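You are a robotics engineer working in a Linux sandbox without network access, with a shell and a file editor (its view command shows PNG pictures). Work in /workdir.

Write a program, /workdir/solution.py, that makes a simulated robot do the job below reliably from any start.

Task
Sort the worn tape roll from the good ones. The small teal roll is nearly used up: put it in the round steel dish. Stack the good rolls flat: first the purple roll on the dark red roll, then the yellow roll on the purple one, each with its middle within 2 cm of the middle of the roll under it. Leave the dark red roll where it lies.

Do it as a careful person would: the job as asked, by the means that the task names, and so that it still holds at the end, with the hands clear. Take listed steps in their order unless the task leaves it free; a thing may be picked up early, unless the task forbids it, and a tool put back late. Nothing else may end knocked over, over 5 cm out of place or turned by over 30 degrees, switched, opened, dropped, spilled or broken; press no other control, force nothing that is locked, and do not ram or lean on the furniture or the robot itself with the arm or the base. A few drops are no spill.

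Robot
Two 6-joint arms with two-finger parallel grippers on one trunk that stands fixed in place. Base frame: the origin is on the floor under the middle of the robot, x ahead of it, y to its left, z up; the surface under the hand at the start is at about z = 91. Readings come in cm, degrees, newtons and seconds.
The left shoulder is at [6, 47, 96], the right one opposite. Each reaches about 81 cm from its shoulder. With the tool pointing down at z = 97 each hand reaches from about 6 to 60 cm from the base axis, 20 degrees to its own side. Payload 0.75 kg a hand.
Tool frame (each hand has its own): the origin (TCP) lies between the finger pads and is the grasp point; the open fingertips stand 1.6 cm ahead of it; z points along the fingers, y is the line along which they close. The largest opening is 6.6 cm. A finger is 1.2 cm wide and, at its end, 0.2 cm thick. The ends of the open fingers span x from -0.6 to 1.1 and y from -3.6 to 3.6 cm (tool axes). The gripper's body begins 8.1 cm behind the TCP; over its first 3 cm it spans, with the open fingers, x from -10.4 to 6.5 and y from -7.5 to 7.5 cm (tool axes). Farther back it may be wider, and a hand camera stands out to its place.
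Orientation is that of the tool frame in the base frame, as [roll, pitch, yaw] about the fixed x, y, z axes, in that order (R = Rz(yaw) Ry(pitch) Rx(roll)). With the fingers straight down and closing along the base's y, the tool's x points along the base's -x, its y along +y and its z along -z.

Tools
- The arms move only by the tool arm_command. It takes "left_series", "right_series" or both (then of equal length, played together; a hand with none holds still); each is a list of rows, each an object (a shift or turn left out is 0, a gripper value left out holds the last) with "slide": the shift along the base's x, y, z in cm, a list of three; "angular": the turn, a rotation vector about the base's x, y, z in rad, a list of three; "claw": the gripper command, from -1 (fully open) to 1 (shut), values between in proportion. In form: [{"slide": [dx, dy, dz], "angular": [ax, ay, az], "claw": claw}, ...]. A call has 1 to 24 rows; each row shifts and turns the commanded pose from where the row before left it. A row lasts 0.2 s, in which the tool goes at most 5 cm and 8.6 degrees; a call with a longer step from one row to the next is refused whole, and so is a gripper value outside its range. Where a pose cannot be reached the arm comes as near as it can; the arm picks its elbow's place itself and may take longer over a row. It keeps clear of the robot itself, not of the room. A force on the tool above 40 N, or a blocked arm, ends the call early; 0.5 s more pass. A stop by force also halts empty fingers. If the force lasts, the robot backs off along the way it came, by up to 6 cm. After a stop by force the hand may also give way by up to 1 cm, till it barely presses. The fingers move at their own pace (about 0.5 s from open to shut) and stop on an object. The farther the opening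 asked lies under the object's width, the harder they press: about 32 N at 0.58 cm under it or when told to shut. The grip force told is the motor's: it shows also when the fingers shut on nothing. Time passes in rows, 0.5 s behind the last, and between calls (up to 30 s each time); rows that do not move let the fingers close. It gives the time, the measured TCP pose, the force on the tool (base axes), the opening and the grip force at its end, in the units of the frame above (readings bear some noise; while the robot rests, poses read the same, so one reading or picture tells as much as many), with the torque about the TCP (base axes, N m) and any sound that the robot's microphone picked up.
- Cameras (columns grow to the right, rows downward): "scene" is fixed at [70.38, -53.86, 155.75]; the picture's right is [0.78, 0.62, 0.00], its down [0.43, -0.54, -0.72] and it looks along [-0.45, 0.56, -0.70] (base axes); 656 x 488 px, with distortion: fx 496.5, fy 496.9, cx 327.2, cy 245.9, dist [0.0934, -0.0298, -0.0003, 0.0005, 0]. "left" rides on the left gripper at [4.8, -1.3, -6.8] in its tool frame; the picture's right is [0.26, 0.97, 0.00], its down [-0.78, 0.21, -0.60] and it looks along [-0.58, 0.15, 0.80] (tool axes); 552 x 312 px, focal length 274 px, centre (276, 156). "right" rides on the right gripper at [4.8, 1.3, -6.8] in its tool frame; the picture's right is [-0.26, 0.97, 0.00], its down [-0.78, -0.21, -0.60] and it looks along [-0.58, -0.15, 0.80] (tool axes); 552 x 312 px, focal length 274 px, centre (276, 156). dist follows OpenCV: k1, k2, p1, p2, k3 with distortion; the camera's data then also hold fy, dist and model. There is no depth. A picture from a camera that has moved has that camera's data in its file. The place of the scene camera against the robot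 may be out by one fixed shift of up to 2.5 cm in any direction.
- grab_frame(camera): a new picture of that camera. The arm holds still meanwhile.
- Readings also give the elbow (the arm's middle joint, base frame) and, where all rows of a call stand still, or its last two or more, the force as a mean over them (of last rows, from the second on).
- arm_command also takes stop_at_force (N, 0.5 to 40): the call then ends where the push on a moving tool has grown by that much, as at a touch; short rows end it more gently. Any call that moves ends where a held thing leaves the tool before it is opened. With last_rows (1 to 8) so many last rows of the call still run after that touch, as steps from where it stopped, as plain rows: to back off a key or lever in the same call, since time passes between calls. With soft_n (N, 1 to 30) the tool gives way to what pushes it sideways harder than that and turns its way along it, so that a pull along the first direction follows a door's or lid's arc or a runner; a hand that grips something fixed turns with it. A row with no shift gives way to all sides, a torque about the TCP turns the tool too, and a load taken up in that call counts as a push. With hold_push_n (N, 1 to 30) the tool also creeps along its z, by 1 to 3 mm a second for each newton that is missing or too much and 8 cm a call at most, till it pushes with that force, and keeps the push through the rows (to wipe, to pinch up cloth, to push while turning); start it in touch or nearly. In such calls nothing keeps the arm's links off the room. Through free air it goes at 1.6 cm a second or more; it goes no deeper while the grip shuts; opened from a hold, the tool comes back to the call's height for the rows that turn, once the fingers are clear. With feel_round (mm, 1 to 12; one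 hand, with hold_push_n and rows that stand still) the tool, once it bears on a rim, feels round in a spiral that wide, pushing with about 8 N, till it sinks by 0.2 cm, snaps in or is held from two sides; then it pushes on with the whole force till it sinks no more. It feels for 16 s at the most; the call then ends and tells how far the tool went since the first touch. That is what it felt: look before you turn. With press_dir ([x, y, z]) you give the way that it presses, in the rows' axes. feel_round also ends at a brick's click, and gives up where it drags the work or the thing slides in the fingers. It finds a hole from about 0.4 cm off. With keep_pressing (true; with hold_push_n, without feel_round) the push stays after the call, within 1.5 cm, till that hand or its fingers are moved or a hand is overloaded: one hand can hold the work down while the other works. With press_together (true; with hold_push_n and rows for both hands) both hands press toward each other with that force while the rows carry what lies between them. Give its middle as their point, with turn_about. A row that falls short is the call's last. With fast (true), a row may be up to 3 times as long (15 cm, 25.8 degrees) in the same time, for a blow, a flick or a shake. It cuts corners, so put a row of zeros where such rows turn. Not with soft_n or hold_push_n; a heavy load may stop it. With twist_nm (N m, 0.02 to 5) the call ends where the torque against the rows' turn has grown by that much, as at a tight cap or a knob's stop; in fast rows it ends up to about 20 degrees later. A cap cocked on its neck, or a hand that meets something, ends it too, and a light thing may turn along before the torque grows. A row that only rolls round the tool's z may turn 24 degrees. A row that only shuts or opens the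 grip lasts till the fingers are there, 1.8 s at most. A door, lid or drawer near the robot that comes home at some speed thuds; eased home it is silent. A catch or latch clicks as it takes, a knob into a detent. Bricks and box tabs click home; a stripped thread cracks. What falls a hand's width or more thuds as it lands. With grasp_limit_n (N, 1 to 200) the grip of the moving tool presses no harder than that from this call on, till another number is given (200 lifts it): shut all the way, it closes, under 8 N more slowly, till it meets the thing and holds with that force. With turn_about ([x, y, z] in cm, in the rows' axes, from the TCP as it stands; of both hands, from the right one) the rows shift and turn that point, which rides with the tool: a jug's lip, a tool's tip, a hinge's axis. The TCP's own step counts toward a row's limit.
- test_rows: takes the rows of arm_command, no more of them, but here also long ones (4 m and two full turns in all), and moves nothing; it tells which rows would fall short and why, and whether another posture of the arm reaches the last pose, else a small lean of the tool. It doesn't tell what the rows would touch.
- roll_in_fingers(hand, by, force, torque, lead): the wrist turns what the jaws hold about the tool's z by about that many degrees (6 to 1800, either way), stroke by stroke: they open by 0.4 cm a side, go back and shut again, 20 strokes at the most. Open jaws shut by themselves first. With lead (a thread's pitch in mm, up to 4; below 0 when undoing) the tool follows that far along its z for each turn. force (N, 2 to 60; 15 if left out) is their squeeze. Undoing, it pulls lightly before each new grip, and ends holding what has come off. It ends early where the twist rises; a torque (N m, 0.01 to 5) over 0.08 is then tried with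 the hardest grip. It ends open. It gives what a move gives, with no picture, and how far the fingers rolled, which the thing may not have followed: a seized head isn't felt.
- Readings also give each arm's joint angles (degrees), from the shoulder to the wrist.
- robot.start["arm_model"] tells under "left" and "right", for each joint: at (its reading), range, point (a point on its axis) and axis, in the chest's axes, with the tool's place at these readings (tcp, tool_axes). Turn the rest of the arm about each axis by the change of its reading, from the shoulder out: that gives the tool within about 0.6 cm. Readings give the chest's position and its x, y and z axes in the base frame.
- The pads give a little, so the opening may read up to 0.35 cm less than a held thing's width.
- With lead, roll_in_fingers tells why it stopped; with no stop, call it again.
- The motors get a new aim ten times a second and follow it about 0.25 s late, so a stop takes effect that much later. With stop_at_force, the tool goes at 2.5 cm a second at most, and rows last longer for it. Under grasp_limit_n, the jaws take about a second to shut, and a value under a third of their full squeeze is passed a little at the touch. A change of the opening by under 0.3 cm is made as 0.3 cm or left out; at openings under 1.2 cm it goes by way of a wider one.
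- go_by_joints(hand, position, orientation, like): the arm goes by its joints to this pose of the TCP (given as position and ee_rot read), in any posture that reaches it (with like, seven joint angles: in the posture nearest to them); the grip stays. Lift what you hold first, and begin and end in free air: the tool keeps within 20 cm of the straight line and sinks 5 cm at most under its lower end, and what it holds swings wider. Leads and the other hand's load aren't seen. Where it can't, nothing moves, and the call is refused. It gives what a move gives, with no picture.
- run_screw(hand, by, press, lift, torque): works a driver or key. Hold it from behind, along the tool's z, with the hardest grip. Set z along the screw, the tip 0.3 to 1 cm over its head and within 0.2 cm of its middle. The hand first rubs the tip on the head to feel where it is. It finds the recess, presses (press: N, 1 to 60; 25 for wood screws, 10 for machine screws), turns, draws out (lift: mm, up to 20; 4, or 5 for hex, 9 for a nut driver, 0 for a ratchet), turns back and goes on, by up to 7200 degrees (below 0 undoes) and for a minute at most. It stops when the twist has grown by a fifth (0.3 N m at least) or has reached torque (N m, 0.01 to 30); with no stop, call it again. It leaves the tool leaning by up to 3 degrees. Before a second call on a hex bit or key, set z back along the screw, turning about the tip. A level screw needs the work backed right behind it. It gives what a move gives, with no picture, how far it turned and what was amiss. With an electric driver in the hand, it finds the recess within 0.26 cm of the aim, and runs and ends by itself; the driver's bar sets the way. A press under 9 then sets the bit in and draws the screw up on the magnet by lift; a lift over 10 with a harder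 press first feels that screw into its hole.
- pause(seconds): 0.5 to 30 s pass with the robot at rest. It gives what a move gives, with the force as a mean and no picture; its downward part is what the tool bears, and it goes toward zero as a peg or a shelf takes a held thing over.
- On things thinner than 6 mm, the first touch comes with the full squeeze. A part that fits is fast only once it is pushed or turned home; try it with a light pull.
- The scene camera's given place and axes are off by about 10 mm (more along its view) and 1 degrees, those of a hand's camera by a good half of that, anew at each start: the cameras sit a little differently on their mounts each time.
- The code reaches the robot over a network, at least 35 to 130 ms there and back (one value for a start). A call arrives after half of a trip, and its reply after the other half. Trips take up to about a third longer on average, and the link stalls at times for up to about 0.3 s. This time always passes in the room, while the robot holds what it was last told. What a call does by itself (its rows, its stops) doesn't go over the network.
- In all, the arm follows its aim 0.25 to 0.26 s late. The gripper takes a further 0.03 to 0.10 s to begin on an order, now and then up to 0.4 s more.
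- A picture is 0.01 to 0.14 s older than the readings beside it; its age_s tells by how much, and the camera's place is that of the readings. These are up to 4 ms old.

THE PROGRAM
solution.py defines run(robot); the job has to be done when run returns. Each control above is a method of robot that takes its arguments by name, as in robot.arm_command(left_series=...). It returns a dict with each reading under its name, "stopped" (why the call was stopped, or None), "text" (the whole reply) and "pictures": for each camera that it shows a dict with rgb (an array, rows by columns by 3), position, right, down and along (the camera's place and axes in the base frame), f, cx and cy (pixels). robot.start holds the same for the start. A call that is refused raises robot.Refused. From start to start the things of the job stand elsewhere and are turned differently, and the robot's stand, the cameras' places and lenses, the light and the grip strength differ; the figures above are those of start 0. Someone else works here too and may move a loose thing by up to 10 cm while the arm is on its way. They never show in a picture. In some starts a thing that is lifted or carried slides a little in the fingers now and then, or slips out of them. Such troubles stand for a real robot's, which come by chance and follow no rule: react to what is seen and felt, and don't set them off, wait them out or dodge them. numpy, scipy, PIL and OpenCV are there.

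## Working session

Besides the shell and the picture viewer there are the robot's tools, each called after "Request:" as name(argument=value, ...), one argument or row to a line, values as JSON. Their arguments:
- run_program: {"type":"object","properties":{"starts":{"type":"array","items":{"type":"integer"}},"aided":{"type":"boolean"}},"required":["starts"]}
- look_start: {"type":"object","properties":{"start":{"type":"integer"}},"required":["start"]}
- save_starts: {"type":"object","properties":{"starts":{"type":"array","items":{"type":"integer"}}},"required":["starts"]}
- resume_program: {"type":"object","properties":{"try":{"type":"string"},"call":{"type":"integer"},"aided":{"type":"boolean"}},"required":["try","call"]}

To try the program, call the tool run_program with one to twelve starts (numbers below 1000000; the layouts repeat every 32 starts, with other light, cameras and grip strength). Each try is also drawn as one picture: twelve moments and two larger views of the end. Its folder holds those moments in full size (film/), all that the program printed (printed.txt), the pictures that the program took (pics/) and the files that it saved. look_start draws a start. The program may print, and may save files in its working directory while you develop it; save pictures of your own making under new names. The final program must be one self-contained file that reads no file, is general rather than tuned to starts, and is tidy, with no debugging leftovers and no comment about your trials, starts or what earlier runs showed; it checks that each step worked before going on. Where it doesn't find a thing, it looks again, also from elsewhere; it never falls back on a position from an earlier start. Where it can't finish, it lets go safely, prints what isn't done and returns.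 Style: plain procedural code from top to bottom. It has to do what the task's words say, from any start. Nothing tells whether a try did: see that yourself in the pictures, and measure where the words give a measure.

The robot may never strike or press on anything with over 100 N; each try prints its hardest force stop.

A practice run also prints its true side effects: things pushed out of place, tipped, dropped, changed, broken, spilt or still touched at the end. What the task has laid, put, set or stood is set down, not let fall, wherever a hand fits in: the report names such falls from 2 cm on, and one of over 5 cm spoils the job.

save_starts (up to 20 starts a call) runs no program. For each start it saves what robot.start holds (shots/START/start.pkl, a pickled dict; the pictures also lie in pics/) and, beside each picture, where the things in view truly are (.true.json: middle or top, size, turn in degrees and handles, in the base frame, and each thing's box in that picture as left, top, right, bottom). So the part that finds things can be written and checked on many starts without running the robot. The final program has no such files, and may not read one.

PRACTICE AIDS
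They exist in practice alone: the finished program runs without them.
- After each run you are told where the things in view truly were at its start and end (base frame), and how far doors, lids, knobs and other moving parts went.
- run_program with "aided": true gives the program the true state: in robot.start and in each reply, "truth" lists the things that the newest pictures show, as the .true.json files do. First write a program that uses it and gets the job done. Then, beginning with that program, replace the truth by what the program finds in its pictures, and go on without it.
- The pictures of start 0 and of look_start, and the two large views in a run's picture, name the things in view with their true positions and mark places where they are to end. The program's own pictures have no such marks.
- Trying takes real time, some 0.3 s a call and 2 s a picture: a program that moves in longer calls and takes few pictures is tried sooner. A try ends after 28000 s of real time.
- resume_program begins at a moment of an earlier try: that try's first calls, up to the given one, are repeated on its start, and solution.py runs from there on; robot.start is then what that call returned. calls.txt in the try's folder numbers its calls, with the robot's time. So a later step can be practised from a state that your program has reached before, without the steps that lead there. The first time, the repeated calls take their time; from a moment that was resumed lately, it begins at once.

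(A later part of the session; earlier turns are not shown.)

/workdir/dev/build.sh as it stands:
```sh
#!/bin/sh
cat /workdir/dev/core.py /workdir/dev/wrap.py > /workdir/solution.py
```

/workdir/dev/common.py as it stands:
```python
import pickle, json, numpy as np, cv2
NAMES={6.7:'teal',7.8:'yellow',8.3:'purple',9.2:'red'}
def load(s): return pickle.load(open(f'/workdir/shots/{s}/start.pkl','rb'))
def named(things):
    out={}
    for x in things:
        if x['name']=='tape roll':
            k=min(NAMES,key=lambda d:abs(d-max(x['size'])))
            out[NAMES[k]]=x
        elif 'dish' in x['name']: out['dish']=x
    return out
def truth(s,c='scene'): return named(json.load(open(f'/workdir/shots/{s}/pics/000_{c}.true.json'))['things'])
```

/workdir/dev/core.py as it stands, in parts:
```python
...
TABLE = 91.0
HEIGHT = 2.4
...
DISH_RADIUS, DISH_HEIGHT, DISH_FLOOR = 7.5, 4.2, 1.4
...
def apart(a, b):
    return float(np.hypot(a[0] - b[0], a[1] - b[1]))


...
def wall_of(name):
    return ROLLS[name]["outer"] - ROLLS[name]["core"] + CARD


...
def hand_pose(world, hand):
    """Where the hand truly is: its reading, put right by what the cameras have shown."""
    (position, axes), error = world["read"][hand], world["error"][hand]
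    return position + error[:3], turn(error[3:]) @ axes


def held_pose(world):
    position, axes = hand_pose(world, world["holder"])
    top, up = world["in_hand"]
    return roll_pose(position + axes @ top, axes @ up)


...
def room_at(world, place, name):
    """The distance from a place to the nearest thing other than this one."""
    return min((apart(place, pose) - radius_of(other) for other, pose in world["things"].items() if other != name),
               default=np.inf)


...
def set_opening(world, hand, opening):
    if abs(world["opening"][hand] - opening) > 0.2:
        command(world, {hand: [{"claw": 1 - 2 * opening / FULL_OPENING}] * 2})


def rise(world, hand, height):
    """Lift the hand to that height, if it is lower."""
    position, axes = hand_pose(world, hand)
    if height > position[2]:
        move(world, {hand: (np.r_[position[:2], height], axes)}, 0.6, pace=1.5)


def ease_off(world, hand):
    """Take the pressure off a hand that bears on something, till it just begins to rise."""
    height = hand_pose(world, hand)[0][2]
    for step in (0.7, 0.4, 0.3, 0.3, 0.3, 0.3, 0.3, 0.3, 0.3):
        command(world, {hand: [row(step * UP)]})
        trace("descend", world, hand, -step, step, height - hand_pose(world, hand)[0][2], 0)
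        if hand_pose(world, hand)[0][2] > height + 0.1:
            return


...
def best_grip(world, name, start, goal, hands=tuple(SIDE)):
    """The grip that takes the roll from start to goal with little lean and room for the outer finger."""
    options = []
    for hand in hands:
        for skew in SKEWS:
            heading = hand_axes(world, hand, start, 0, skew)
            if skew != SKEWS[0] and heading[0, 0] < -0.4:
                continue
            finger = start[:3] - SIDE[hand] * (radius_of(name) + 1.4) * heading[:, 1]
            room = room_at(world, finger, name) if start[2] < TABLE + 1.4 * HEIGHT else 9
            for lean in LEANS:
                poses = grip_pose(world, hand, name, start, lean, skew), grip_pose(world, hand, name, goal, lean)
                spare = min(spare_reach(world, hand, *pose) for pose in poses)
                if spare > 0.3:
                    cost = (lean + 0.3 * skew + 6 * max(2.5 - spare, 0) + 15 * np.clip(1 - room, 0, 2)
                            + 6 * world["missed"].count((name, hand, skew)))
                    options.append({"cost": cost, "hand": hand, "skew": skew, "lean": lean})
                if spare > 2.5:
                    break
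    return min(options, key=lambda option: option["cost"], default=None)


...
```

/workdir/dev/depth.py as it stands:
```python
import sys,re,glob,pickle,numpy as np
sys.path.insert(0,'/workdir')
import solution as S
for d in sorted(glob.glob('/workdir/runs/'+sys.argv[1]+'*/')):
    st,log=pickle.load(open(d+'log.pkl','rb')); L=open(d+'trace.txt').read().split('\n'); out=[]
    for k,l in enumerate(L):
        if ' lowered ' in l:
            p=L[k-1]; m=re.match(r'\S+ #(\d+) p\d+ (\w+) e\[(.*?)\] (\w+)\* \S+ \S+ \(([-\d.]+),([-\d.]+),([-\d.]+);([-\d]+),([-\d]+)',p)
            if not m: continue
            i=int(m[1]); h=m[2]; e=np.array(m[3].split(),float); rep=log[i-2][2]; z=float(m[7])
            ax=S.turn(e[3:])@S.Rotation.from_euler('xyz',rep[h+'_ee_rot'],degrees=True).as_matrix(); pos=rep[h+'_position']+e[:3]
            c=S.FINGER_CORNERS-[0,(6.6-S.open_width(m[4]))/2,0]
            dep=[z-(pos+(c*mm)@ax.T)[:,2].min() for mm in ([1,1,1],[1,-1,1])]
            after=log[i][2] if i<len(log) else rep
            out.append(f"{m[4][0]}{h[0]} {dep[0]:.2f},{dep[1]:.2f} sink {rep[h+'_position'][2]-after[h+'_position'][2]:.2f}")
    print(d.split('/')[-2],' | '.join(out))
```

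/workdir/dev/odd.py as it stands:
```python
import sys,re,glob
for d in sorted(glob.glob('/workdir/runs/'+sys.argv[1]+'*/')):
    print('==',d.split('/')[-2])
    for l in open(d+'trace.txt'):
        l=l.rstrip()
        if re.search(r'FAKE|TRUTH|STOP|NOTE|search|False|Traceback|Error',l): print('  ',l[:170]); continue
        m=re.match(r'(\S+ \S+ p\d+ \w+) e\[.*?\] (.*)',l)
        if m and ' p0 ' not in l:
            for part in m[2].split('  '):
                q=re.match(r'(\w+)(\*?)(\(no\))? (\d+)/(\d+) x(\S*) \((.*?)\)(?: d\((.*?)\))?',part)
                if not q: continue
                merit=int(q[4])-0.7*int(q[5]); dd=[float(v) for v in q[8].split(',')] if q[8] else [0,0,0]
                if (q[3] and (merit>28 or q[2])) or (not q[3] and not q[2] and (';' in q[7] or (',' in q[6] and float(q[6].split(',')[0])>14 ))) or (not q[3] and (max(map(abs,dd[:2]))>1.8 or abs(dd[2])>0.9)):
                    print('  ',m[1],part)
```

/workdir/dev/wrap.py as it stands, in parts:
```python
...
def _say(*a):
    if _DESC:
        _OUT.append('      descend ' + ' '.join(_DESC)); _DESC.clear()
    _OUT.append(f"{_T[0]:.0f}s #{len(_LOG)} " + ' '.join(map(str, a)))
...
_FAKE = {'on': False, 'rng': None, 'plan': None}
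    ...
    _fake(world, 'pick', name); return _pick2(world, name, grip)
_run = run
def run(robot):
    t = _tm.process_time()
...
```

Request:
run_program(
  starts=[27,29,30,31,36,37,45,60],
  aided=true,
)

```text
start 27: the program ran to its end; ended at 175 s after 139 calls; force stops 0; side effects: none; picture: runs/011_start27/film.png
truly, at the start (base frame, cm): tape roll middle [31.1, 8.8, 92.2], turned 168.0 degrees; steel parts dish middle [39.7, 22.4, 93.1], turned -173.0 degrees; tape roll middle [35.0, -6.0, 92.2], turned -90.0 degrees; tape roll middle [42.5, 6.3, 92.2], turned -73.0 degrees; tape roll middle [43.3, -20.3, 92.2], turned 132.0 degrees; 19 mm wrench middle [36.7, -24.6, 91.4], turned -46.0 degrees; 13 mm wrench middle [32.7, -28.9, 91.4], turned -68.0 degrees; second drawer middle [46.1, 6.1, 75.7], slid to 0.0 (shut 0.0, open 42.0); drill bit case lid middle [64.5, 6.5, 103.2], turned to -0.0 degrees (shut 0.0, open 105.0); drill bit case middle [64.5, 6.5, 96.9], turned -88.0 degrees; basket middle [64.5, 6.5, 96.2], turned -88.0 degrees; tool box lid middle [62.7, -28.6, 101.1], turned to -0.0 degrees (shut 0.0, open 105.0); sanding block middle [65.5, -27.0, 103.5], turned -66.0 degrees; tool box middle [62.8, -28.5, 95.6], turned -68.0 degrees; work lamp middle [39.3, -50.8, 96.4], turned -66.0 degrees
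truly, at the end (base frame, cm): tape roll middle [40.3, 23.4, 93.6], turned 179.0 degrees; steel parts dish middle [39.7, 22.4, 93.1], turned -173.0 degrees; tape roll middle [42.5, 6.4, 94.6], turned -81.0 degrees; tape roll middle [42.5, 6.3, 92.2], turned -73.0 degrees; tape roll middle [42.3, 6.4, 97.0], turned 155.0 degrees; 13 mm wrench middle [32.7, -28.9, 91.4], turned -68.0 degrees; work lamp middle [39.3, -50.8, 96.4], turned -66.0 degrees; 19 mm wrench middle [36.7, -24.6, 91.4], turned -46.0 degrees; tool box lid middle [62.7, -28.6, 101.1], turned to -0.0 degrees (shut 0.0, open 105.0); sanding block middle [65.5, -27.0, 103.5], turned -66.0 degrees; tester lead middle [24.4, -65.2, 80.6]
truly, parts that move: second drawer slides from 0 (shut) to 420 (open) mm: 0 at the start, 0 to 0 on the way, 0 at the end; drill bit case lid turns from 0 (shut) to 105 (open) degrees: -0 at the start, -0 to -0 on the way, -0 at the end; tool box lid turns from 0 (shut) to 105 (open) degrees: -0 at the start, -0 to -0 on the way, -0 at the end; first drawer slides from 0 (shut) to 420 (open) mm: 0 at the start, 0 to 0 on the way, 0 at the end
picks 3 searches 0 moved 1 stops 0 notes 0

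start 29: the program ran to its end; ended at 168 s after 138 calls; force stops 0; side effects: none; picture: runs/011_start29/film.png
truly, at the start (base frame, cm): tape roll middle [36.1, 0.9, 92.2], turned 163.0 degrees; steel parts dish middle [41.7, 20.7, 93.1], turned -35.0 degrees; tape roll middle [35.5, -13.8, 92.2], turned 36.0 degrees; tape roll middle [50.0, -8.0, 92.2], turned -90.0 degrees; tape roll middle [47.7, -20.0, 92.2], turned -179.0 degrees; 19 mm wrench middle [41.7, -34.6, 91.4], turned -46.0 degrees; 13 mm wrench middle [37.7, -38.9, 91.4], turned -68.0 degrees; second drawer middle [51.1, -3.9, 75.7], slid to 0.0 (shut 0.0, open 42.0); drill bit case lid middle [69.5, -3.5, 103.2], turned to -0.0 degrees (shut 0.0, open 105.0)
truly, at the end (base frame, cm): tape roll middle [42.1, 20.9, 93.6], turned -177.0 degrees; steel parts dish middle [41.7, 20.7, 93.1], turned -35.0 degrees; tape roll middle [49.9, -8.2, 94.6], turned 32.0 degrees; tape roll middle [50.0, -8.0, 92.2], turned -90.0 degrees; tape roll middle [49.6, -8.9, 97.0], turned -166.0 degrees; 13 mm wrench middle [37.7, -38.9, 91.4], turned -68.0 degrees; 19 mm wrench middle [41.7, -34.6, 91.4], turned -46.0 degrees; work lamp middle [44.3, -60.8, 96.4], turned -66.0 degrees; tool box lid middle [67.7, -38.6, 101.1], turned to -0.0 degrees (shut 0.0, open 105.0)
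truly, parts that move: second drawer slides from 0 (shut) to 420 (open) mm: 0 at the start, 0 to 0 on the way, 0 at the end; drill bit case lid turns from 0 (shut) to 105 (open) degrees: -0 at the start, -0 to -0 on the way, -0 at the end; tool box lid turns from 0 (shut) to 105 (open) degrees: -0 at the start, -0 to -0 on the way, -0 at the end; first drawer slides from 0 (shut) to 420 (open) mm: 0 at the start, 0 to 0 on the way, 0 at the end
picks 3 searches 0 moved 1 stops 0 notes 0

start 30: the program ran to its end; ended at 167 s after 138 calls; force stops 0; side effects: none; picture: runs/011_start30/film.png
truly, at the start (base frame, cm): tape roll middle [35.6, 0.0, 92.2], turned -42.0 degrees; steel parts dish middle [45.0, 16.8, 93.1], turned -173.0 degrees; tape roll middle [35.8, -16.5, 92.2], turned -174.0 degrees; tape roll middle [50.0, -8.0, 92.2], turned -90.0 degrees; tape roll middle [47.5, -29.7, 92.2], turned 161.0 degrees; 19 mm wrench middle [41.7, -34.5, 91.4], turned -46.0 degrees; 13 mm wrench middle [37.7, -38.9, 91.4], turned -68.0 degrees; second drawer middle [51.1, -3.9, 75.7], slid to 0.0 (shut 0.0, open 42.0); drill bit case lid middle [69.5, -3.5, 103.2], turned to -0.0 degrees (shut 0.0, open 105.0); drill bit case middle [69.5, -3.5, 96.9], turned -88.0 degrees; tool box lid middle [67.7, -38.5, 101.1], turned to -0.0 degrees (shut 0.0, open 105.0); basket middle [69.5, -3.5, 96.2], turned -88.0 degrees
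truly, at the end (base frame, cm): tape roll middle [45.5, 17.6, 93.6], turned -29.0 degrees; steel parts dish middle [45.0, 16.8, 93.1], turned -173.0 degrees; tape roll middle [49.9, -8.1, 94.6], turned -173.0 degrees; tape roll middle [50.0, -8.0, 92.2], turned -90.0 degrees; tape roll middle [49.7, -8.3, 97.0], turned -176.0 degrees; 13 mm wrench middle [37.7, -38.9, 91.4], turned -68.0 degrees; 19 mm wrench middle [41.7, -34.5, 91.4], turned -46.0 degrees; lamp button middle [45.3, -63.5, 99.9], slid to -0.0 (shut 0.0, open 0.2); work lamp middle [44.3, -60.8, 96.4], turned -66.0 degrees; tool box lid middle [67.7, -38.5, 101.1], turned to -0.0 degrees (shut 0.0, open 105.0); sanding block middle [70.5, -37.0, 103.5], turned -66.0 degrees; tool box middle [67.8, -38.5, 95.6], turned -68.0 degrees
truly, parts that move: second drawer slides from 0 (shut) to 420 (open) mm: 0 at the start, 0 to 0 on the way, 0 at the end; drill bit case lid turns from 0 (shut) to 105 (open) degrees: -0 at the start, -0 to -0 on the way, -0 at the end; tool box lid turns from 0 (shut) to 105 (open) degrees: -0 at the start, -0 to -0 on the way, -0 at the end; lamp button slides from 0 (shut) to 2 (open) mm: -0 at the start, -0 to -0 on the way, -0 at the end; first drawer slides from 0 (shut) to 420 (open) mm: 0 at the start, 0 to 0 on the way, 0 at the end
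picks 3 searches 0 moved 0 stops 0 notes 0

start 31: the program ran to its end; ended at 167 s after 138 calls; force stops 0; side effects: none; picture: runs/011_start31/film.png
truly, at the start (base frame, cm): tape roll middle [37.9, 1.5, 92.2], turned 89.0 degrees; steel parts dish middle [45.5, 22.7, 93.1], turned -172.0 degrees; tape roll middle [34.6, -9.8, 92.2], turned 171.0 degrees; tape roll middle [50.0, -8.0, 92.2], turned -90.0 degrees; tape roll middle [42.9, -24.2, 92.2], turned -16.0 degrees; 19 mm wrench middle [41.7, -34.5, 91.4], turned -46.0 degrees; 13 mm wrench middle [37.7, -38.9, 91.4], turned -68.0 degrees; second drawer middle [51.1, -3.9, 75.7], slid to 0.0 (shut 0.0, open 42.0); drill bit case lid middle [69.5, -3.5, 103.2], turned to -0.0 degrees (shut 0.0, open 105.0); tool box lid middle [67.7, -38.5, 101.1], turned to -0.0 degrees (shut 0.0, open 105.0); drill bit case middle [69.5, -3.5, 96.9], turned -88.0 degrees; basket middle [69.5, -3.5, 96.2], turned -88.0 degrees; tool box middle [67.8, -38.5, 95.6], turned -68.0 degrees
truly, at the end (base frame, cm): tape roll middle [46.1, 23.6, 93.6], turned 111.0 degrees; steel parts dish middle [45.5, 22.7, 93.1], turned -172.0 degrees; tape roll middle [49.7, -8.4, 94.6], turned 159.0 degrees; tape roll middle [50.0, -8.0, 92.2], turned -90.0 degrees; tape roll middle [49.7, -8.5, 97.0], turned -2.0 degrees; 13 mm wrench middle [37.7, -38.9, 91.4], turned -68.0 degrees; 19 mm wrench middle [41.7, -34.5, 91.4], turned -46.0 degrees; work lamp middle [44.3, -60.8, 96.4], turned -66.0 degrees; tool box lid middle [67.7, -38.5, 101.1], turned to -0.0 degrees (shut 0.0, open 105.0)
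truly, parts that move: second drawer slides from 0 (shut) to 420 (open) mm: 0 at the start, 0 to 0 on the way, 0 at the end; drill bit case lid turns from 0 (shut) to 105 (open) degrees: -0 at the start, -0 to -0 on the way, -0 at the end; tool box lid turns from 0 (shut) to 105 (open) degrees: -0 at the start, -0 to -0 on the way, -0 at the end; first drawer slides from 0 (shut) to 420 (open) mm: 0 at the start, 0 to 0 on the way, 0 at the end
picks 3 searches 0 moved 0 stops 0 notes 0

start 36: the program ran to its end; ended at 178 s after 142 calls; force stops 0; side effects: none; picture: runs/011_start36/film.png
truly, at the start (base frame, cm): tape roll middle [52.7, 6.4, 92.2], turned -133.0 degrees; steel parts dish middle [50.0, 22.9, 93.1], turned -81.0 degrees; tape roll middle [42.5, -11.6, 92.2], turned 58.0 degrees; tape roll middle [55.0, -8.0, 92.2], turned -90.0 degrees; tape roll middle [54.3, -23.0, 92.2], turned -89.0 degrees; 19 mm wrench middle [46.7, -34.5, 91.4], turned -46.0 degrees; 13 mm wrench middle [42.7, -38.9, 91.4], turned -68.0 degrees
truly, at the end (base frame, cm): tape roll middle [50.7, 23.7, 93.6], turned -122.0 degrees; steel parts dish middle [50.0, 22.9, 93.1], turned -81.0 degrees; tape roll middle [55.0, -8.2, 94.6], turned 54.0 degrees; tape roll middle [55.0, -8.0, 92.2], turned -90.0 degrees; tape roll middle [54.7, -8.2, 97.0], turned -71.0 degrees; 13 mm wrench middle [42.7, -38.9, 91.4], turned -68.0 degrees; 19 mm wrench middle [46.7, -34.5, 91.4], turned -46.0 degrees; lamp button middle [50.3, -63.5, 99.9], slid to -0.0 (shut 0.0, open 0.2); work lamp middle [49.3, -60.8, 96.4], turned -66.0 degrees; tool box lid middle [72.7, -38.5, 101.1], turned to -0.0 degrees (shut 0.0, open 105.0); sanding block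 middle [75.5, -37.0, 103.5], turned -66.0 degrees; tool box middle [72.8, -38.5, 95.6], turned -68.0 degrees
truly, parts that move: lamp button slides from 0 (shut) to 2 (open) mm: -0 at the start, -0 to -0 on the way, -0 at the end; tool box lid turns from 0 (shut) to 105 (open) degrees: -0 at the start, -0 to -0 on the way, -0 at the end; first drawer slides from 0 (shut) to 420 (open) mm: 0 at the start, 0 to 0 on the way, 0 at the end; drill bit case lid turns from 0 (shut) to 105 (open) degrees: -0 at the start, -0 to -0 on the way, -0 at the end; second drawer slides from 0 (shut) to 420 (open) mm: 0 at the start, 0 to 0 on the way, 0 at the end
picks 3 searches 0 moved 0 stops 0 notes 0

start 37: the program ran to its end; ended at 219 s after 187 calls; force stops 0; side effects: none; picture: runs/011_start37/film.png
truly, at the start (base frame, cm): tape roll middle [35.7, 12.2, 92.2], turned -111.0 degrees; steel parts dish middle [45.9, 27.8, 93.1], turned 169.0 degrees; tape roll middle [38.9, -13.6, 92.2], turned -5.0 degrees; tape roll middle [46.6, 9.6, 92.2], turned 6.0 degrees; tape roll middle [51.0, -17.0, 92.2], turned -90.0 degrees; 19 mm wrench middle [41.7, -29.5, 91.4], turned -46.0 degrees; 13 mm wrench middle [37.7, -33.9, 91.4], turned -68.0 degrees; second drawer middle [51.1, 1.1, 75.7], slid to 0.0 (shut 0.0, open 42.0); drill bit case lid middle [69.5, 1.5, 103.2], turned to -0.0 degrees (shut 0.0, open 105.0); drill bit case middle [69.5, 1.5, 96.9], turned -88.0 degrees; basket middle [69.5, 1.5, 96.2], turned -88.0 degrees
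truly, at the end (base frame, cm): tape roll middle [46.0, 28.6, 93.6], turned -86.0 degrees; steel parts dish middle [45.9, 27.8, 93.1], turned 169.0 degrees; tape roll middle [46.7, 9.9, 94.6], turned 9.0 degrees; tape roll middle [46.6, 9.6, 92.2], turned 6.0 degrees; tape roll middle [46.4, 10.1, 97.0], turned -53.0 degrees; 13 mm wrench middle [37.7, -33.9, 91.4], turned -68.0 degrees; 19 mm wrench middle [41.7, -29.5, 91.4], turned -46.0 degrees; work lamp middle [44.3, -55.8, 96.4], turned -66.0 degrees; tool box lid middle [67.7, -33.5, 101.1], turned to -0.0 degrees (shut 0.0, open 105.0); sanding block middle [70.5, -32.0, 103.5], turned -66.0 degrees; tool box middle [67.8, -33.5, 95.6], turned -68.0 degrees; circuit tester middle [36.9, -76.4, 92.0], turned -57.0 degrees
truly, parts that move: second drawer slides from 0 (shut) to 420 (open) mm: 0 at the start, 0 to 0 on the way, 0 at the end; drill bit case lid turns from 0 (shut) to 105 (open) degrees: -0 at the start, -0 to -0 on the way, -0 at the end; tool box lid turns from 0 (shut) to 105 (open) degrees: -0 at the start, -0 to -0 on the way, -0 at the end; first drawer slides from 0 (shut) to 420 (open) mm: 0 at the start, 0 to 0 on the way, 0 at the end
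picks 4 searches 0 moved 0 stops 0 notes 0

start 45: the program ran to its end; ended at 177 s after 146 calls; force stops 0; side effects: none; picture: runs/011_start45/film.png
truly, at the start (base frame, cm): tape roll middle [39.8, 10.0, 92.2], turned -99.0 degrees; steel parts dish middle [47.0, 25.7, 93.1], turned -73.0 degrees; tape roll middle [44.1, -4.2, 92.2], turned 77.0 degrees; tape roll middle [55.0, 2.0, 92.2], turned -90.0 degrees; tape roll middle [52.1, -16.8, 92.2], turned -81.0 degrees; 19 mm wrench middle [46.7, -24.6, 91.4], turned -46.0 degrees; 13 mm wrench middle [42.7, -28.9, 91.4], turned -68.0 degrees; second drawer middle [56.1, 6.1, 75.7], slid to 0.0 (shut 0.0, open 42.0); drill bit case lid middle [74.5, 6.5, 103.2], turned to -0.0 degrees (shut 0.0, open 105.0)
truly, at the end (base frame, cm): tape roll middle [47.2, 26.6, 93.6], turned -79.0 degrees; steel parts dish middle [47.0, 25.7, 93.1], turned -73.0 degrees; tape roll middle [54.9, 2.0, 94.6], turned 90.0 degrees; tape roll middle [54.9, 2.1, 92.2], turned -90.0 degrees; tape roll middle [54.8, 1.7, 97.0], turned -67.0 degrees; 13 mm wrench middle [42.7, -28.9, 91.4], turned -68.0 degrees; 19 mm wrench middle [46.7, -24.6, 91.4], turned -46.0 degrees; work lamp middle [49.3, -50.8, 96.4], turned -66.0 degrees; tool box lid middle [72.7, -28.6, 101.1], turned to -0.0 degrees (shut 0.0, open 105.0); tester lead middle [34.4, -65.2, 80.6]; sanding block middle [75.5, -27.0, 103.5], turned -66.0 degrees; tool box middle [72.8, -28.5, 95.6], turned -68.0 degrees
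truly, parts that move: second drawer slides from 0 (shut) to 420 (open) mm: 0 at the start, 0 to 0 on the way, 0 at the end; drill bit case lid turns from 0 (shut) to 105 (open) degrees: -0 at the start, -0 to -0 on the way, -0 at the end; tool box lid turns from 0 (shut) to 105 (open) degrees: -0 at the start, -0 to -0 on the way, -0 at the end; first drawer slides from 0 (shut) to 420 (open) mm: 0 at the start, 0 to 0 on the way, 0 at the end
picks 3 searches 0 moved 0 stops 0 notes 0

start 60: the program ran to its end; ended at 177 s after 143 calls; force stops 0; side effects: none; picture: runs/011_start60/film.png
truly, at the start (base frame, cm): tape roll middle [41.2, 4.8, 92.2], turned 73.0 degrees; steel parts dish middle [54.0, 12.0, 93.1], turned -90.0 degrees; tape roll middle [42.0, -13.3, 92.2], turned -84.0 degrees; tape roll middle [55.0, -8.0, 92.2], turned -90.0 degrees; tape roll middle [54.5, -20.9, 92.2], turned 9.0 degrees; 19 mm wrench middle [46.7, -34.5, 91.4], turned -46.0 degrees; 13 mm wrench middle [42.7, -38.9, 91.4], turned -68.0 degrees; second drawer middle [56.1, -3.9, 75.7], slid to 0.0 (shut 0.0, open 42.0)
truly, at the end (base frame, cm): tape roll middle [54.4, 12.6, 93.6], turned 85.0 degrees; steel parts dish middle [54.0, 12.0, 93.1], turned -90.0 degrees; tape roll middle [54.8, -8.2, 94.6], turned -87.0 degrees; tape roll middle [55.0, -8.0, 92.2], turned -90.0 degrees; tape roll middle [54.4, -8.3, 97.0], turned 22.0 degrees; 13 mm wrench middle [42.7, -38.9, 91.4], turned -68.0 degrees; 19 mm wrench middle [46.7, -34.5, 91.4], turned -46.0 degrees; lamp button middle [50.3, -63.5, 99.9], slid to -0.0 (shut 0.0, open 0.2); work lamp middle [49.3, -60.8, 96.4], turned -66.0 degrees; tool box lid middle [72.7, -38.5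, 101.1], turned to -0.0 degrees (shut 0.0, open 105.0); sanding block middle [75.5, -37.0, 103.5], turned -66.0 degrees; tool box middle [72.8, -38.5, 95.6], turned -68.0 degrees
truly, parts that move: second drawer slides from 0 (shut) to 420 (open) mm: 0 at the start, 0 to 0 on the way, 0 at the end; lamp button slides from 0 (shut) to 2 (open) mm: -0 at the start, -0 to -0 on the way, -0 at the end; tool box lid turns from 0 (shut) to 105 (open) degrees: -0 at the start, -0 to -0 on the way, -0 at the end; first drawer slides from 0 (shut) to 420 (open) mm: 0 at the start, 0 to 0 on the way, 0 at the end; drill bit case lid turns from 0 (shut) to 105 (open) degrees: -0 at the start, -0 to -0 on the way, -0 at the end
picks 3 searches 0 moved 0 stops 0 notes 0
```

```bash
cd /workdir && python3 dev/odd.py 011 | sed 's/ open \[.*//' | cut -c1-130; grep -B4 -A2 TRUTH runs/011_start29/trace.txt | cut -c1-200; cd dev; python3 depth.py 011
```

```text
== 011_start27
   148s #123 TRUTH yellow moved [42.3, 6.3, 97.6] -> [42.3, 6.4, 97.0] tilt 0
== 011_start29
   141s #122 TRUTH yellow moved [49.9, -8.4, 97.5] -> [49.6, -8.9, 97.0] tilt 0
== 011_start30
== 011_start31
== 011_start36
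   64s #50 p12 right yellow 38/13 x46,1 (54.6,-23.1,93.4|1.1,3,-2) d(0.3,-0.1,0.0)
   114s #93 p23 right yellow 34/10 x34,2 (54.6,-23.0,93.4|1.0,3,-7) d(0.3,0.0,0.0)
== 011_start37
   118s #100 plan yellow purple False {cost=21.00 hand=right skew=20 lean=15} [38.0 0.0 93.4 0.0 0.0]
   213s #184 p41 right teal 40/22 x103,0 (46.2,28.8,94.8|0.5,1,-0) d(0.2,0.2,0.0)
== 011_start45
   67s #55 p13 left red 23/6 x22,0 (55.0,2.2,93.4|0.3,1,-0) d(0.0,0.2,0.0)
== 011_start60
   113s #92 p23 right yellow 74/13 x23,22 (54.4,-21.2,93.4|-1.8,-9,5) d(-0.1,-0.3,0.0)
      descend 1.5>0.89f-8 0.6>0.53f11 0.1>0.01f12 0.1>0.01f14 -0.7>-0.02f-6 -0.4>-0.50f-7
139s #121 p30 right e[0.0 -0.0 -0.2 -1.5 -0.7 0.5] yellow* 66/4 x (49.9,-8.2,98.8;1,-0) d(0.0,0.2,0.1) T1
139s #121 lowered True [-0.0 -0.1 0.6 0.6 -0.1] open [1.18, 6.59]
139s #121 let go yellow open [1.18, 6.59]
141s #122 TRUTH yellow moved [49.9, -8.4, 97.5] -> [49.6, -8.9, 97.0] tilt 0
143s #124 p31 right e[0.1 0.0 -0.2 -2.1 -0.7 0.6] yellow 106/0 x1 (49.7,-8.8,98.2|0.1,1,0) d(0.1,0.1,0.0)
146s #126 p32 left e[-0.2 0.0 -0.3 -0.1 -1.1 -1.0] yellow 139/1 x0 (49.7,-8.8,98.2|0.1,1,-0) d(0.1,0.1,0.0)  purple 30/2 x0 (49.9,-8.1,95.8|-0.3,-0,3) d(0.0,0.1,0.0)  red 30/2 x0 (50.1,-7.9,93.4|0.1,-
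011_start27 tl 1.99,2.11 sink -0.05 | pl 2.07,2.18 sink -0.22 | yr 1.51,1.62 sink -0.17
011_start29 tl 2.21,2.29 sink -0.04 | pr 1.98,1.95 sink -0.01 | yr 2.01,1.98 sink -0.07
011_start30 tl 1.80,1.86 sink -0.05 | pr 2.01,1.94 sink 0.00 | yr 2.24,2.19 sink 0.02
011_start31 tl 1.99,2.01 sink -0.02 | pr 2.08,2.05 sink -0.05 | yr 2.10,2.04 sink -0.02
011_start36 tl 2.09,2.20 sink -0.03 | pr 1.76,1.71 sink -0.10 | yr 1.71,1.76 sink -0.16
011_start37 tl 1.88,1.95 sink -0.09 | pl 1.44,1.44 sink -0.03 | yr 1.92,1.88 sink -0.10 | yl 1.84,1.96 sink -0.03
011_start45 tl 2.04,2.10 sink -0.17 | pl 1.66,1.71 sink -0.02 | yr 1.73,1.75 sink -0.05
011_start60 tl 1.84,1.87 sink -0.06 | pr 1.87,1.85 sink -0.15 | yr 1.86,1.82 sink -0.13
```

```bash
cd /workdir/dev && python3 - <<'EOF'
s=open('core.py').read()
def rep(a,b,n=1):
    global s
    assert s.count(a)==n,(a,s.count(a))
    s=s.replace(a,b)
rep('''    """Take the pressure off a hand that bears on something, till it just begins to rise."""''','''    """Take the pressure off a hand that bears on something, till it is about to rise."""''')
rep('''    for step in (0.7, 0.4, 0.3, 0.3, 0.3, 0.3, 0.3, 0.3, 0.3):''','''    for step in [0.6] + [0.25] * 10:''')
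rep('''        if hand_pose(world, hand)[0][2] > height + 0.1:''','''        if hand_pose(world, hand)[0][2] > height + 0.08 or world["push"][hand] < -4.5:''')
rep('''            room = room_at(world, finger, name) if start[2] < TABLE + 1.4 * HEIGHT else 9
''','''            room = room_at(world, finger, name) if start[2] < TABLE + 1.9 * HEIGHT else 9
            if apart(start, world["things"]["dish"]) < 4.5:
                room = DISH_RADIUS - 0.5 - apart(finger, world["things"]["dish"])
''')
open('core.py','w').write(s)
w=open('wrap.py').read()
w=w.replace('''_run = run
''','''_DROP = {'on': True, 'left': ['teal', 'purple', 'yellow']}
_carry = carry
def carry(world, goal):
    name = world['held']
    if _DROP['on'] and name in _DROP['left'] and goal[2] > 94:
        _DROP['left'].remove(name); r = _FAKE['rng']
        way = held_pose(world)[:2] - goal[:2]; way /= np.linalg.norm(way)
        d = r.uniform(2.5, 8.5) if name == 'teal' else r.uniform(3.5, 7.5)
        _carry(world, goal + np.r_[d * way, 0, 0, 0])
        _say('FAKE drop', name, round(d, 1))
        set_opening(world, world['holder'], wall_of(name) + 1.0)
        set_opening(world, world['holder'], 0)
    return _carry(world, goal)
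_run = run
''')
open('wrap.py','w').write(w)
EOF
./build.sh
```

```text
(no output)
```

Request:
run_program(
  starts=[32,33,34,35],
  aided=true,
)

```text
start 32: the program ran to its end; ended at 111 s after 85 calls; force stops 0; side effects: tape teal tipped; picture: runs/012_start32/film.png
truly, at the start (base frame, cm): tape roll middle [29.2, -2.2, 92.2], turned -90.0 degrees; steel parts dish middle [39.7, 16.9, 93.1], turned -47.0 degrees; tape roll middle [38.3, -19.2, 92.2], turned -12.0 degrees; tape roll middle [44.9, -5.4, 92.2], turned 6.0 degrees; tape roll middle [43.1, -31.4, 92.2], turned -104.0 degrees; 19 mm wrench middle [36.7, -34.6, 91.4], turned -46.0 degrees; 13 mm wrench middle [32.7, -38.9, 91.4], turned -68.0 degrees; drill bit case lid middle [64.5, -3.5, 103.2], turned to -0.0 degrees (shut 0.0, open 105.0); second drawer middle [46.1, -3.9, 75.7], slid to 0.0 (shut 0.0, open 42.0); drill bit case middle [64.5, -3.5, 96.9], turned -88.0 degrees; tool box lid middle [62.7, -38.6, 101.1], turned to -0.0 degrees (shut 0.0, open 105.0); basket middle [64.5, -3.5, 96.2], turned -88.0 degrees; tool box middle [62.8, -38.5, 95.6], turned -68.0 degrees
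truly, at the end (base frame, cm): tape roll middle [34.9, 8.4, 94.3], turned -120.0 degrees; steel parts dish middle [39.7, 16.9, 93.1], turned -47.0 degrees; tape roll middle [38.3, -19.2, 92.2], turned -12.0 degrees; tape roll middle [44.9, -5.4, 92.2], turned 6.0 degrees; tape roll middle [43.1, -31.4, 92.2], turned -104.0 degrees; 13 mm wrench middle [32.7, -38.9, 91.4], turned -68.0 degrees; 19 mm wrench middle [36.7, -34.6, 91.4], turned -46.0 degrees; work lamp middle [39.3, -60.8, 96.4], turned -66.0 degrees; tool box lid middle [62.7, -38.6, 101.1], turned to -0.0 degrees (shut 0.0, open 105.0); first drawer middle [46.1, 43.4, 75.7], slid to 0.0 (shut 0.0, open 42.0)
truly, parts that move: drill bit case lid turns from 0 (shut) to 105 (open) degrees: -0 at the start, -0 to -0 on the way, -0 at the end; second drawer slides from 0 (shut) to 420 (open) mm: 0 at the start, 0 to 0 on the way, 0 at the end; tool box lid turns from 0 (shut) to 105 (open) degrees: -0 at the start, -0 to -0 on the way, -0 at the end; first drawer slides from 0 (shut) to 420 (open) mm: 0 at the start, 0 to 0 on the way, 0 at the end
The teal roll slipped out of the fingers.
Stopping: the teal one is nowhere to be seen.
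Not done: the teal roll does not lie in the dish.
Not done: the purple roll does not lie on the red one.
Not done: the yellow roll does not lie on the purple one.
picks 1 searches 2 moved 2 stops 0 notes 0

start 33: the program ran to its end; ended at 298 s after 212 calls; force stops 0; side effects: none; picture: runs/012_start33/film.png
truly, at the start (base frame, cm): tape roll middle [30.1, -0.9, 92.2], turned 125.0 degrees; steel parts dish middle [38.8, 15.1, 93.1], turned 8.0 degrees; tape roll middle [30.3, -14.2, 92.2], turned 60.0 degrees; tape roll middle [45.6, -3.5, 92.2], turned 173.0 degrees; tape roll middle [46.0, -22.0, 92.2], turned -90.0 degrees; 19 mm wrench middle [36.7, -34.6, 91.4], turned -46.0 degrees; 13 mm wrench middle [32.7, -38.9, 91.4], turned -68.0 degrees; drill bit case lid middle [64.5, -3.5, 103.2], turned to -0.0 degrees (shut 0.0, open 105.0); second drawer middle [46.1, -3.9, 75.7], slid to 0.0 (shut 0.0, open 42.0); drill bit case middle [64.5, -3.5, 96.9], turned -88.0 degrees; basket middle [64.5, -3.5, 96.2], turned -88.0 degrees
truly, at the end (base frame, cm): tape roll middle [39.2, 16.1, 93.6], turned 117.0 degrees; steel parts dish middle [38.8, 15.1, 93.1], turned 8.0 degrees; tape roll middle [39.7, -7.7, 93.7], turned 57.0 degrees; tape roll middle [45.6, -3.5, 92.2], turned 173.0 degrees; tape roll middle [46.0, -22.0, 92.2], turned -90.0 degrees; 13 mm wrench middle [32.7, -38.9, 91.4], turned -68.0 degrees; 19 mm wrench middle [36.7, -34.6, 91.4], turned -46.0 degrees; work lamp middle [39.3, -60.8, 96.4], turned -66.0 degrees; tool box lid middle [62.7, -38.6, 101.1], turned to -0.0 degrees (shut 0.0, open 105.0); first drawer middle [46.1, 43.4, 75.7], slid to 0.0 (shut 0.0, open 42.0)
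truly, parts that move: drill bit case lid turns from 0 (shut) to 105 (open) degrees: -0 at the start, -0 to -0 on the way, -0 at the end; second drawer slides from 0 (shut) to 420 (open) mm: 0 at the start, 0 to 0 on the way, 0 at the end; tool box lid turns from 0 (shut) to 105 (open) degrees: -0 at the start, -0 to -0 on the way, -0 at the end; first drawer slides from 0 (shut) to 420 (open) mm: 0 at the start, 0 to 0 on the way, 0 at the end
The purple roll slipped out of the fingers.
Stopping: too many attempts have failed.
Not done: the purple roll does not lie on the red one.
Not done: the yellow roll does not lie on the purple one.
picks 2 searches 22 moved 0 stops 0 notes 0

start 34: the program ran to its end; ended at 234 s after 202 calls; force stops 0; side effects: none; picture: runs/012_start34/film.png
truly, at the start (base frame, cm): tape roll middle [29.7, 0.7, 92.2], turned 25.0 degrees; steel parts dish middle [43.6, 26.4, 93.1], turned -12.0 degrees; tape roll middle [33.4, -15.3, 92.2], turned -105.0 degrees; tape roll middle [45.0, -8.0, 92.2], turned -90.0 degrees; tape roll middle [45.0, -24.6, 92.2], turned -175.0 degrees; 19 mm wrench middle [36.7, -34.6, 91.4], turned -46.0 degrees; 13 mm wrench middle [32.7, -38.9, 91.4], turned -68.0 degrees; drill bit case lid middle [64.5, -3.5, 103.2], turned to -0.0 degrees (shut 0.0, open 105.0); second drawer middle [46.1, -3.9, 75.7], slid to 0.0 (shut 0.0, open 42.0); tool box lid middle [62.7, -38.6, 101.1], turned to -0.0 degrees (shut 0.0, open 105.0); drill bit case middle [64.5, -3.5, 96.9], turned -88.0 degrees; basket middle [64.5, -3.5, 96.2], turned -88.0 degrees; sanding block middle [65.5, -37.0, 103.5], turned -66.0 degrees; tool box middle [62.8, -38.5, 95.6], turned -68.0 degrees
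truly, at the end (base frame, cm): tape roll middle [44.2, 26.7, 93.6], turned 41.0 degrees; steel parts dish middle [43.6, 26.4, 93.1], turned -12.0 degrees; tape roll middle [44.9, -8.1, 94.6], turned -116.0 degrees; tape roll middle [45.0, -8.0, 92.2], turned -90.0 degrees; tape roll middle [45.0, -8.2, 97.0], turned -160.0 degrees; 13 mm wrench middle [32.7, -38.9, 91.4], turned -68.0 degrees; 19 mm wrench middle [36.7, -34.6, 91.4], turned -46.0 degrees; lamp button middle [40.3, -63.5, 99.9], slid to -0.0 (shut 0.0, open 0.2); work lamp middle [39.3, -60.8, 96.4], turned -66.0 degrees; tool box lid middle [62.7, -38.6, 101.1], turned to -0.0 degrees (shut 0.0, open 105.0); sanding block middle [65.5, -37.0, 103.5], turned -66.0 degrees; tool box middle [62.8, -38.5, 95.6], turned -68.0 degrees; 22 mm wrench middle [43.6, -75.3, 92.9], turned -16.0 degrees; 19 mm wrench middle [42.5, -75.8, 92.4], turned 10.0 degrees
truly, parts that move: drill bit case lid turns from 0 (shut) to 105 (open) degrees: -0 at the start, -0 to -0 on the way, -0 at the end; second drawer slides from 0 (shut) to 420 (open) mm: 0 at the start, 0 to 0 on the way, 0 at the end; tool box lid turns from 0 (shut) to 105 (open) degrees: -0 at the start, -0 to -0 on the way, -0 at the end; lamp button slides from 0 (shut) to 2 (open) mm: -0 at the start, -0 to -0 on the way, -0 at the end; first drawer slides from 0 (shut) to 420 (open) mm: 0 at the start, 0 to 0 on the way, 0 at the end
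The teal roll slipped out of the fingers.
The purple roll slipped out of the fingers.
picks 5 searches 0 moved 1 stops 0 notes 0

start 35: the program ran to its end; ended at 234 s after 199 calls; force stops 0; side effects: none; picture: runs/012_start35/film.png
truly, at the start (base frame, cm): tape roll middle [29.8, 5.6, 92.2], turned -19.0 degrees; steel parts dish middle [38.9, 22.7, 93.1], turned -81.0 degrees; tape roll middle [32.9, -11.1, 92.2], turned -147.0 degrees; tape roll middle [46.0, -8.3, 92.2], turned -88.0 degrees; tape roll middle [46.0, -22.0, 92.2], turned -90.0 degrees; 19 mm wrench middle [36.7, -34.5, 91.4], turned -46.0 degrees; 13 mm wrench middle [32.7, -38.9, 91.4], turned -68.0 degrees; drill bit case lid middle [64.5, -3.5, 103.2], turned to -0.0 degrees (shut 0.0, open 105.0); second drawer middle [46.1, -3.9, 75.7], slid to 0.0 (shut 0.0, open 42.0); drill bit case middle [64.5, -3.5, 96.9], turned -88.0 degrees; basket middle [64.5, -3.5, 96.2], turned -88.0 degrees
truly, at the end (base frame, cm): tape roll middle [39.2, 22.4, 93.6], turned 39.0 degrees; steel parts dish middle [38.8, 22.8, 93.1], turned -79.0 degrees; tape roll middle [46.0, -8.5, 94.6], turned -162.0 degrees; tape roll middle [46.1, -8.2, 92.2], turned -88.0 degrees; tape roll middle [46.0, -8.6, 97.0], turned -70.0 degrees; 13 mm wrench middle [32.7, -38.9, 91.4], turned -68.0 degrees; 19 mm wrench middle [36.7, -34.5, 91.4], turned -46.0 degrees; work lamp middle [39.3, -60.8, 96.4], turned -66.0 degrees; tool box lid middle [62.7, -38.5, 101.1], turned to -0.0 degrees (shut 0.0, open 105.0); tool box middle [62.8, -38.5, 95.6], turned -68.0 degrees
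truly, parts that move: drill bit case lid turns from 0 (shut) to 105 (open) degrees: -0 at the start, -0 to -0 on the way, -0 at the end; second drawer slides from 0 (shut) to 420 (open) mm: 0 at the start, 0 to 0 on the way, 0 at the end; tool box lid turns from 0 (shut) to 105 (open) degrees: -0 at the start, -0 to -0 on the way, -0 at the end; first drawer slides from 0 (shut) to 420 (open) mm: 0 at the start, 0 to 0 on the way, 0 at the end
The teal roll slipped out of the fingers.
The purple roll slipped out of the fingers.
picks 5 searches 0 moved 0 stops 0 notes 0
```

```bash
cd /workdir && grep -A14 "FAKE drop purple" runs/012_start33/trace.txt | cut -c1-230; grep -A8 "FAKE drop teal" runs/012_start32/trace.txt | cut -c1-200; grep -h "FAKE drop" runs/012*/trace.txt; ls runs/012_start32/pics | head -24 | tr '\n' ' '
```

```text
90s #72 FAKE drop purple 6.8
94s #74 let go purple open [0.0, 6.6]
106s #82 p18 right e[0.1 0.2 0.2 0.7 -1.2 0.2] purple 105/28 x65,62 (39.5,-8.1,94.8;13,-17) d(-0.2,-0.4,-0.1) T20  yellow 37/0 x0 (46.3,-22.0,93.4|-0.1,0,1) d(0.3,0.0,0.0)  red 95/2 x0 (45.8,-3.5,93.4|-0.2,-1,1) d(0.2,0.0,0.0)
109s #84 p19 right e[0.1 0.2 0.2 0.7 -1.2 0.2] purple(no) 71/62 x52,54 (39.6,-8.0,94.9;13,-15) d(-0.1,-0.3,-0.0) T20  red(no) 34/13 x19,20 (45.9,-3.5,93.7;18,-3) d(0.3,0.0,0.3)
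109s #84 search purple open [6.6, 6.6]
112s #86 p20 scene e[0.3 -0.5 0.5 -0.2 -0.0 0.0] purple 124/2 x81 (39.1,-7.8,94.2;12,-16) d(-0.6,-0.1,-0.7) T20  teal 80/37 x0 (39.2,16.0,94.8|0.4,0,0) d(-0.0,-0.1,0.0)  yellow 88/49 x0 (46.3,-22.0,93.4|-0.2,0,-1) d(0.3,-0.0,0.0) 
115s #88 p21 right e[-0.0 0.1 0.2 0.8 -1.4 0.3] purple 102/30 x52,50 (39.6,-8.0,94.8;13,-18) d(-0.1,-0.3,-0.1) T20  yellow 42/1 x0 (46.3,-22.0,93.4|0.1,0,0) d(0.3,-0.0,0.0)  red 94/2 x0 (45.8,-3.5,93.4|-0.1,-1,1) d(0.2,0.0,0.0)
117s #90 p22 right e[-0.0 0.1 0.2 0.8 -1.4 0.3] purple(no) 64/66 x56,58 (39.5,-8.1,94.9;13,-15) d(-0.2,-0.4,0.0) T20  red(no) 27/6 x13,15 (45.8,-3.5,94.0;14,-4) d(0.2,-0.0,0.6)
117s #90 search purple open [6.6, 6.6]
120s #92 p23 scene e[0.3 -0.5 0.5 -0.2 0.0 0.0] purple 123/2 x82 (39.2,-7.8,94.3;12,-16) d(-0.5,-0.1,-0.6) T20  teal 78/39 x0 (39.2,16.0,94.8|0.5,0,0) d(-0.0,-0.1,0.0)  yellow 85/51 x0 (46.4,-22.0,93.4|-0.2,1,-1) d(0.4,-0.0,0.0)  
124s #94 p24 right e[-0.0 0.1 0.2 1.0 -1.7 0.4] purple 94/35 x53,51 (39.6,-8.0,94.8;13,-18) d(-0.1,-0.3,-0.1) T20  yellow 43/0 x0 (46.4,-22.0,93.4|0.2,-0,0) d(0.4,0.0,0.0)  red 96/2 x0 (45.8,-3.5,93.4|-0.0,-1,0) d(0.2,0.0,0.0)
126s #96 p25 right e[-0.0 0.1 0.2 1.0 -1.7 0.4] purple(no) 61/70 x55,58 (39.6,-8.0,94.9;13,-15) d(-0.1,-0.3,0.0) T20  red(no) 30/5 x13,17 (45.8,-3.5,94.0;15,-2) d(0.2,0.0,0.6)
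126s #96 search purple open [6.6, 6.6]
129s #98 p26 scene e[0.3 -0.5 0.5 -0.2 0.1 0.0] purple 124/5 x89 (39.4,-7.9,94.5;12,-17) d(-0.3,-0.2,-0.4) T20  teal 79/38 x0 (39.2,16.1,94.8|0.5,0,1) d(0.0,-0.0,0.0)  yellow 81/54 x0 (46.4,-22.0,93.4|-0.1,1,-1) d(0.4,-0.0,0.0)  r
133s #100 p27 right e[-0.1 0.0 0.2 1.1 -1.8 0.5] purple 98/33 x56,53 (39.6,-8.0,94.8;13,-18) d(-0.1,-0.3,-0.1) T20  yellow 42/0 x0 (46.4,-22.0,93.4|0.1,0,-0) d(0.4,0.0,0.0)  red 95/2 x0 (45.8,-3.5,93.4|-0.0,-0,0) d(0.2,0.0,0.0)
29s #22 FAKE drop teal 8.0
32s #24 let go teal open [6.6, 0.0]
33s #25 TRUTH teal moved [35.5, 8.7, 94.5] -> [35.1, 8.4, 95.5] tilt 22
34s #26 TRUTH teal moved [35.1, 8.4, 95.5] -> [34.9, 8.4, 94.3] tilt 49
40s #30 p6 left e[0.2 -0.2 -0.3 0.2 0.1 -0.1] teal 126/12 x471,392 (35.0,7.9,94.3;44,-27) d(0.1,-0.5,-1.2) T49  dish 63/0 x2 (40.5,16.9,95.2|0.0,0,0) d(0.8,0.0,0.0)
42s #32 p7 left e[0.2 -0.2 -0.3 0.2 0.1 -0.1] teal(no) 130/0 x395,374 (34.7,7.0,95.3;41,-26) d(-0.2,-1.4,-0.2) T49
42s #32 search teal open [6.6, 6.6]
45s #34 p8 scene e[1.0 -1.2 -0.3 -0.0 -1.3 0.2] yellow 79/59 x3 (43.3,-32.1,93.4|-1.0,1,6) d(0.2,-0.7,0.0)  purple 115/9 x1 (38.5,-19.7,93.4|0.4,-1,2) d(0.2,-0.5,0.0)  red 135/2 x0 (45.2,-5.7,93.4|0.1
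48s #36 p9 right e[-0.3 0.3 0.5 1.7 0.4 -2.2] teal(no) 130/0 x208 (35.2,6.9,94.6;42,-25) d(0.3,-1.5,-0.9) T49  purple 45/2 x1 (38.6,-19.7,93.4|-0.4,2,-4) d(0.3,-0.5,0.0)  red 21/2 x3 (45.2,-5.8,93.4|-
29s #22 FAKE drop teal 8.0
30s #21 FAKE drop teal 7.3
90s #72 FAKE drop purple 6.8
31s #23 FAKE drop teal 8.2
115s #102 FAKE drop purple 4.2
194s #172 FAKE drop yellow 4.8
30s #22 FAKE drop teal 4.8
116s #100 FAKE drop purple 6.4
195s #169 FAKE drop yellow 4.0
000_left.json 000_left.png 000_right.json 000_right.png 000_scene.json 000_scene.png 005_left.json 005_left.png 008_left.json 008_left.png 011_left.json 011_left.png 019_left.json 019_left.png 024_left.json 024_left.png 037_left.json 037_left.png 039_left.json 039_left.png 042_scene.json 042_scene.png 044_right.json 044_right.png 
```

```bash
cd /workdir/dev && python3 lg.py 012_start33:19:purple 012_start33:18:purple 012_start32:7:teal
```

```text
012_start33:19:purple right ('71/62', array([ 39.6,  -8. ,  94.9,  12.6, -15.5])) [39.7 -7.7 94.9  0.   0. ]
012_start33:18:purple right ('107/26', array([ 39.6,  -8. ,  94.8,  13. , -17.6])) [39.7 -7.7 94.9  0.   0. ]
012_start32:7:teal left ('130/0', array([ 34.7,   6.9,  95.3,  41.1, -26.3])) [34.9  8.4 95.5  0.   0. ]
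```

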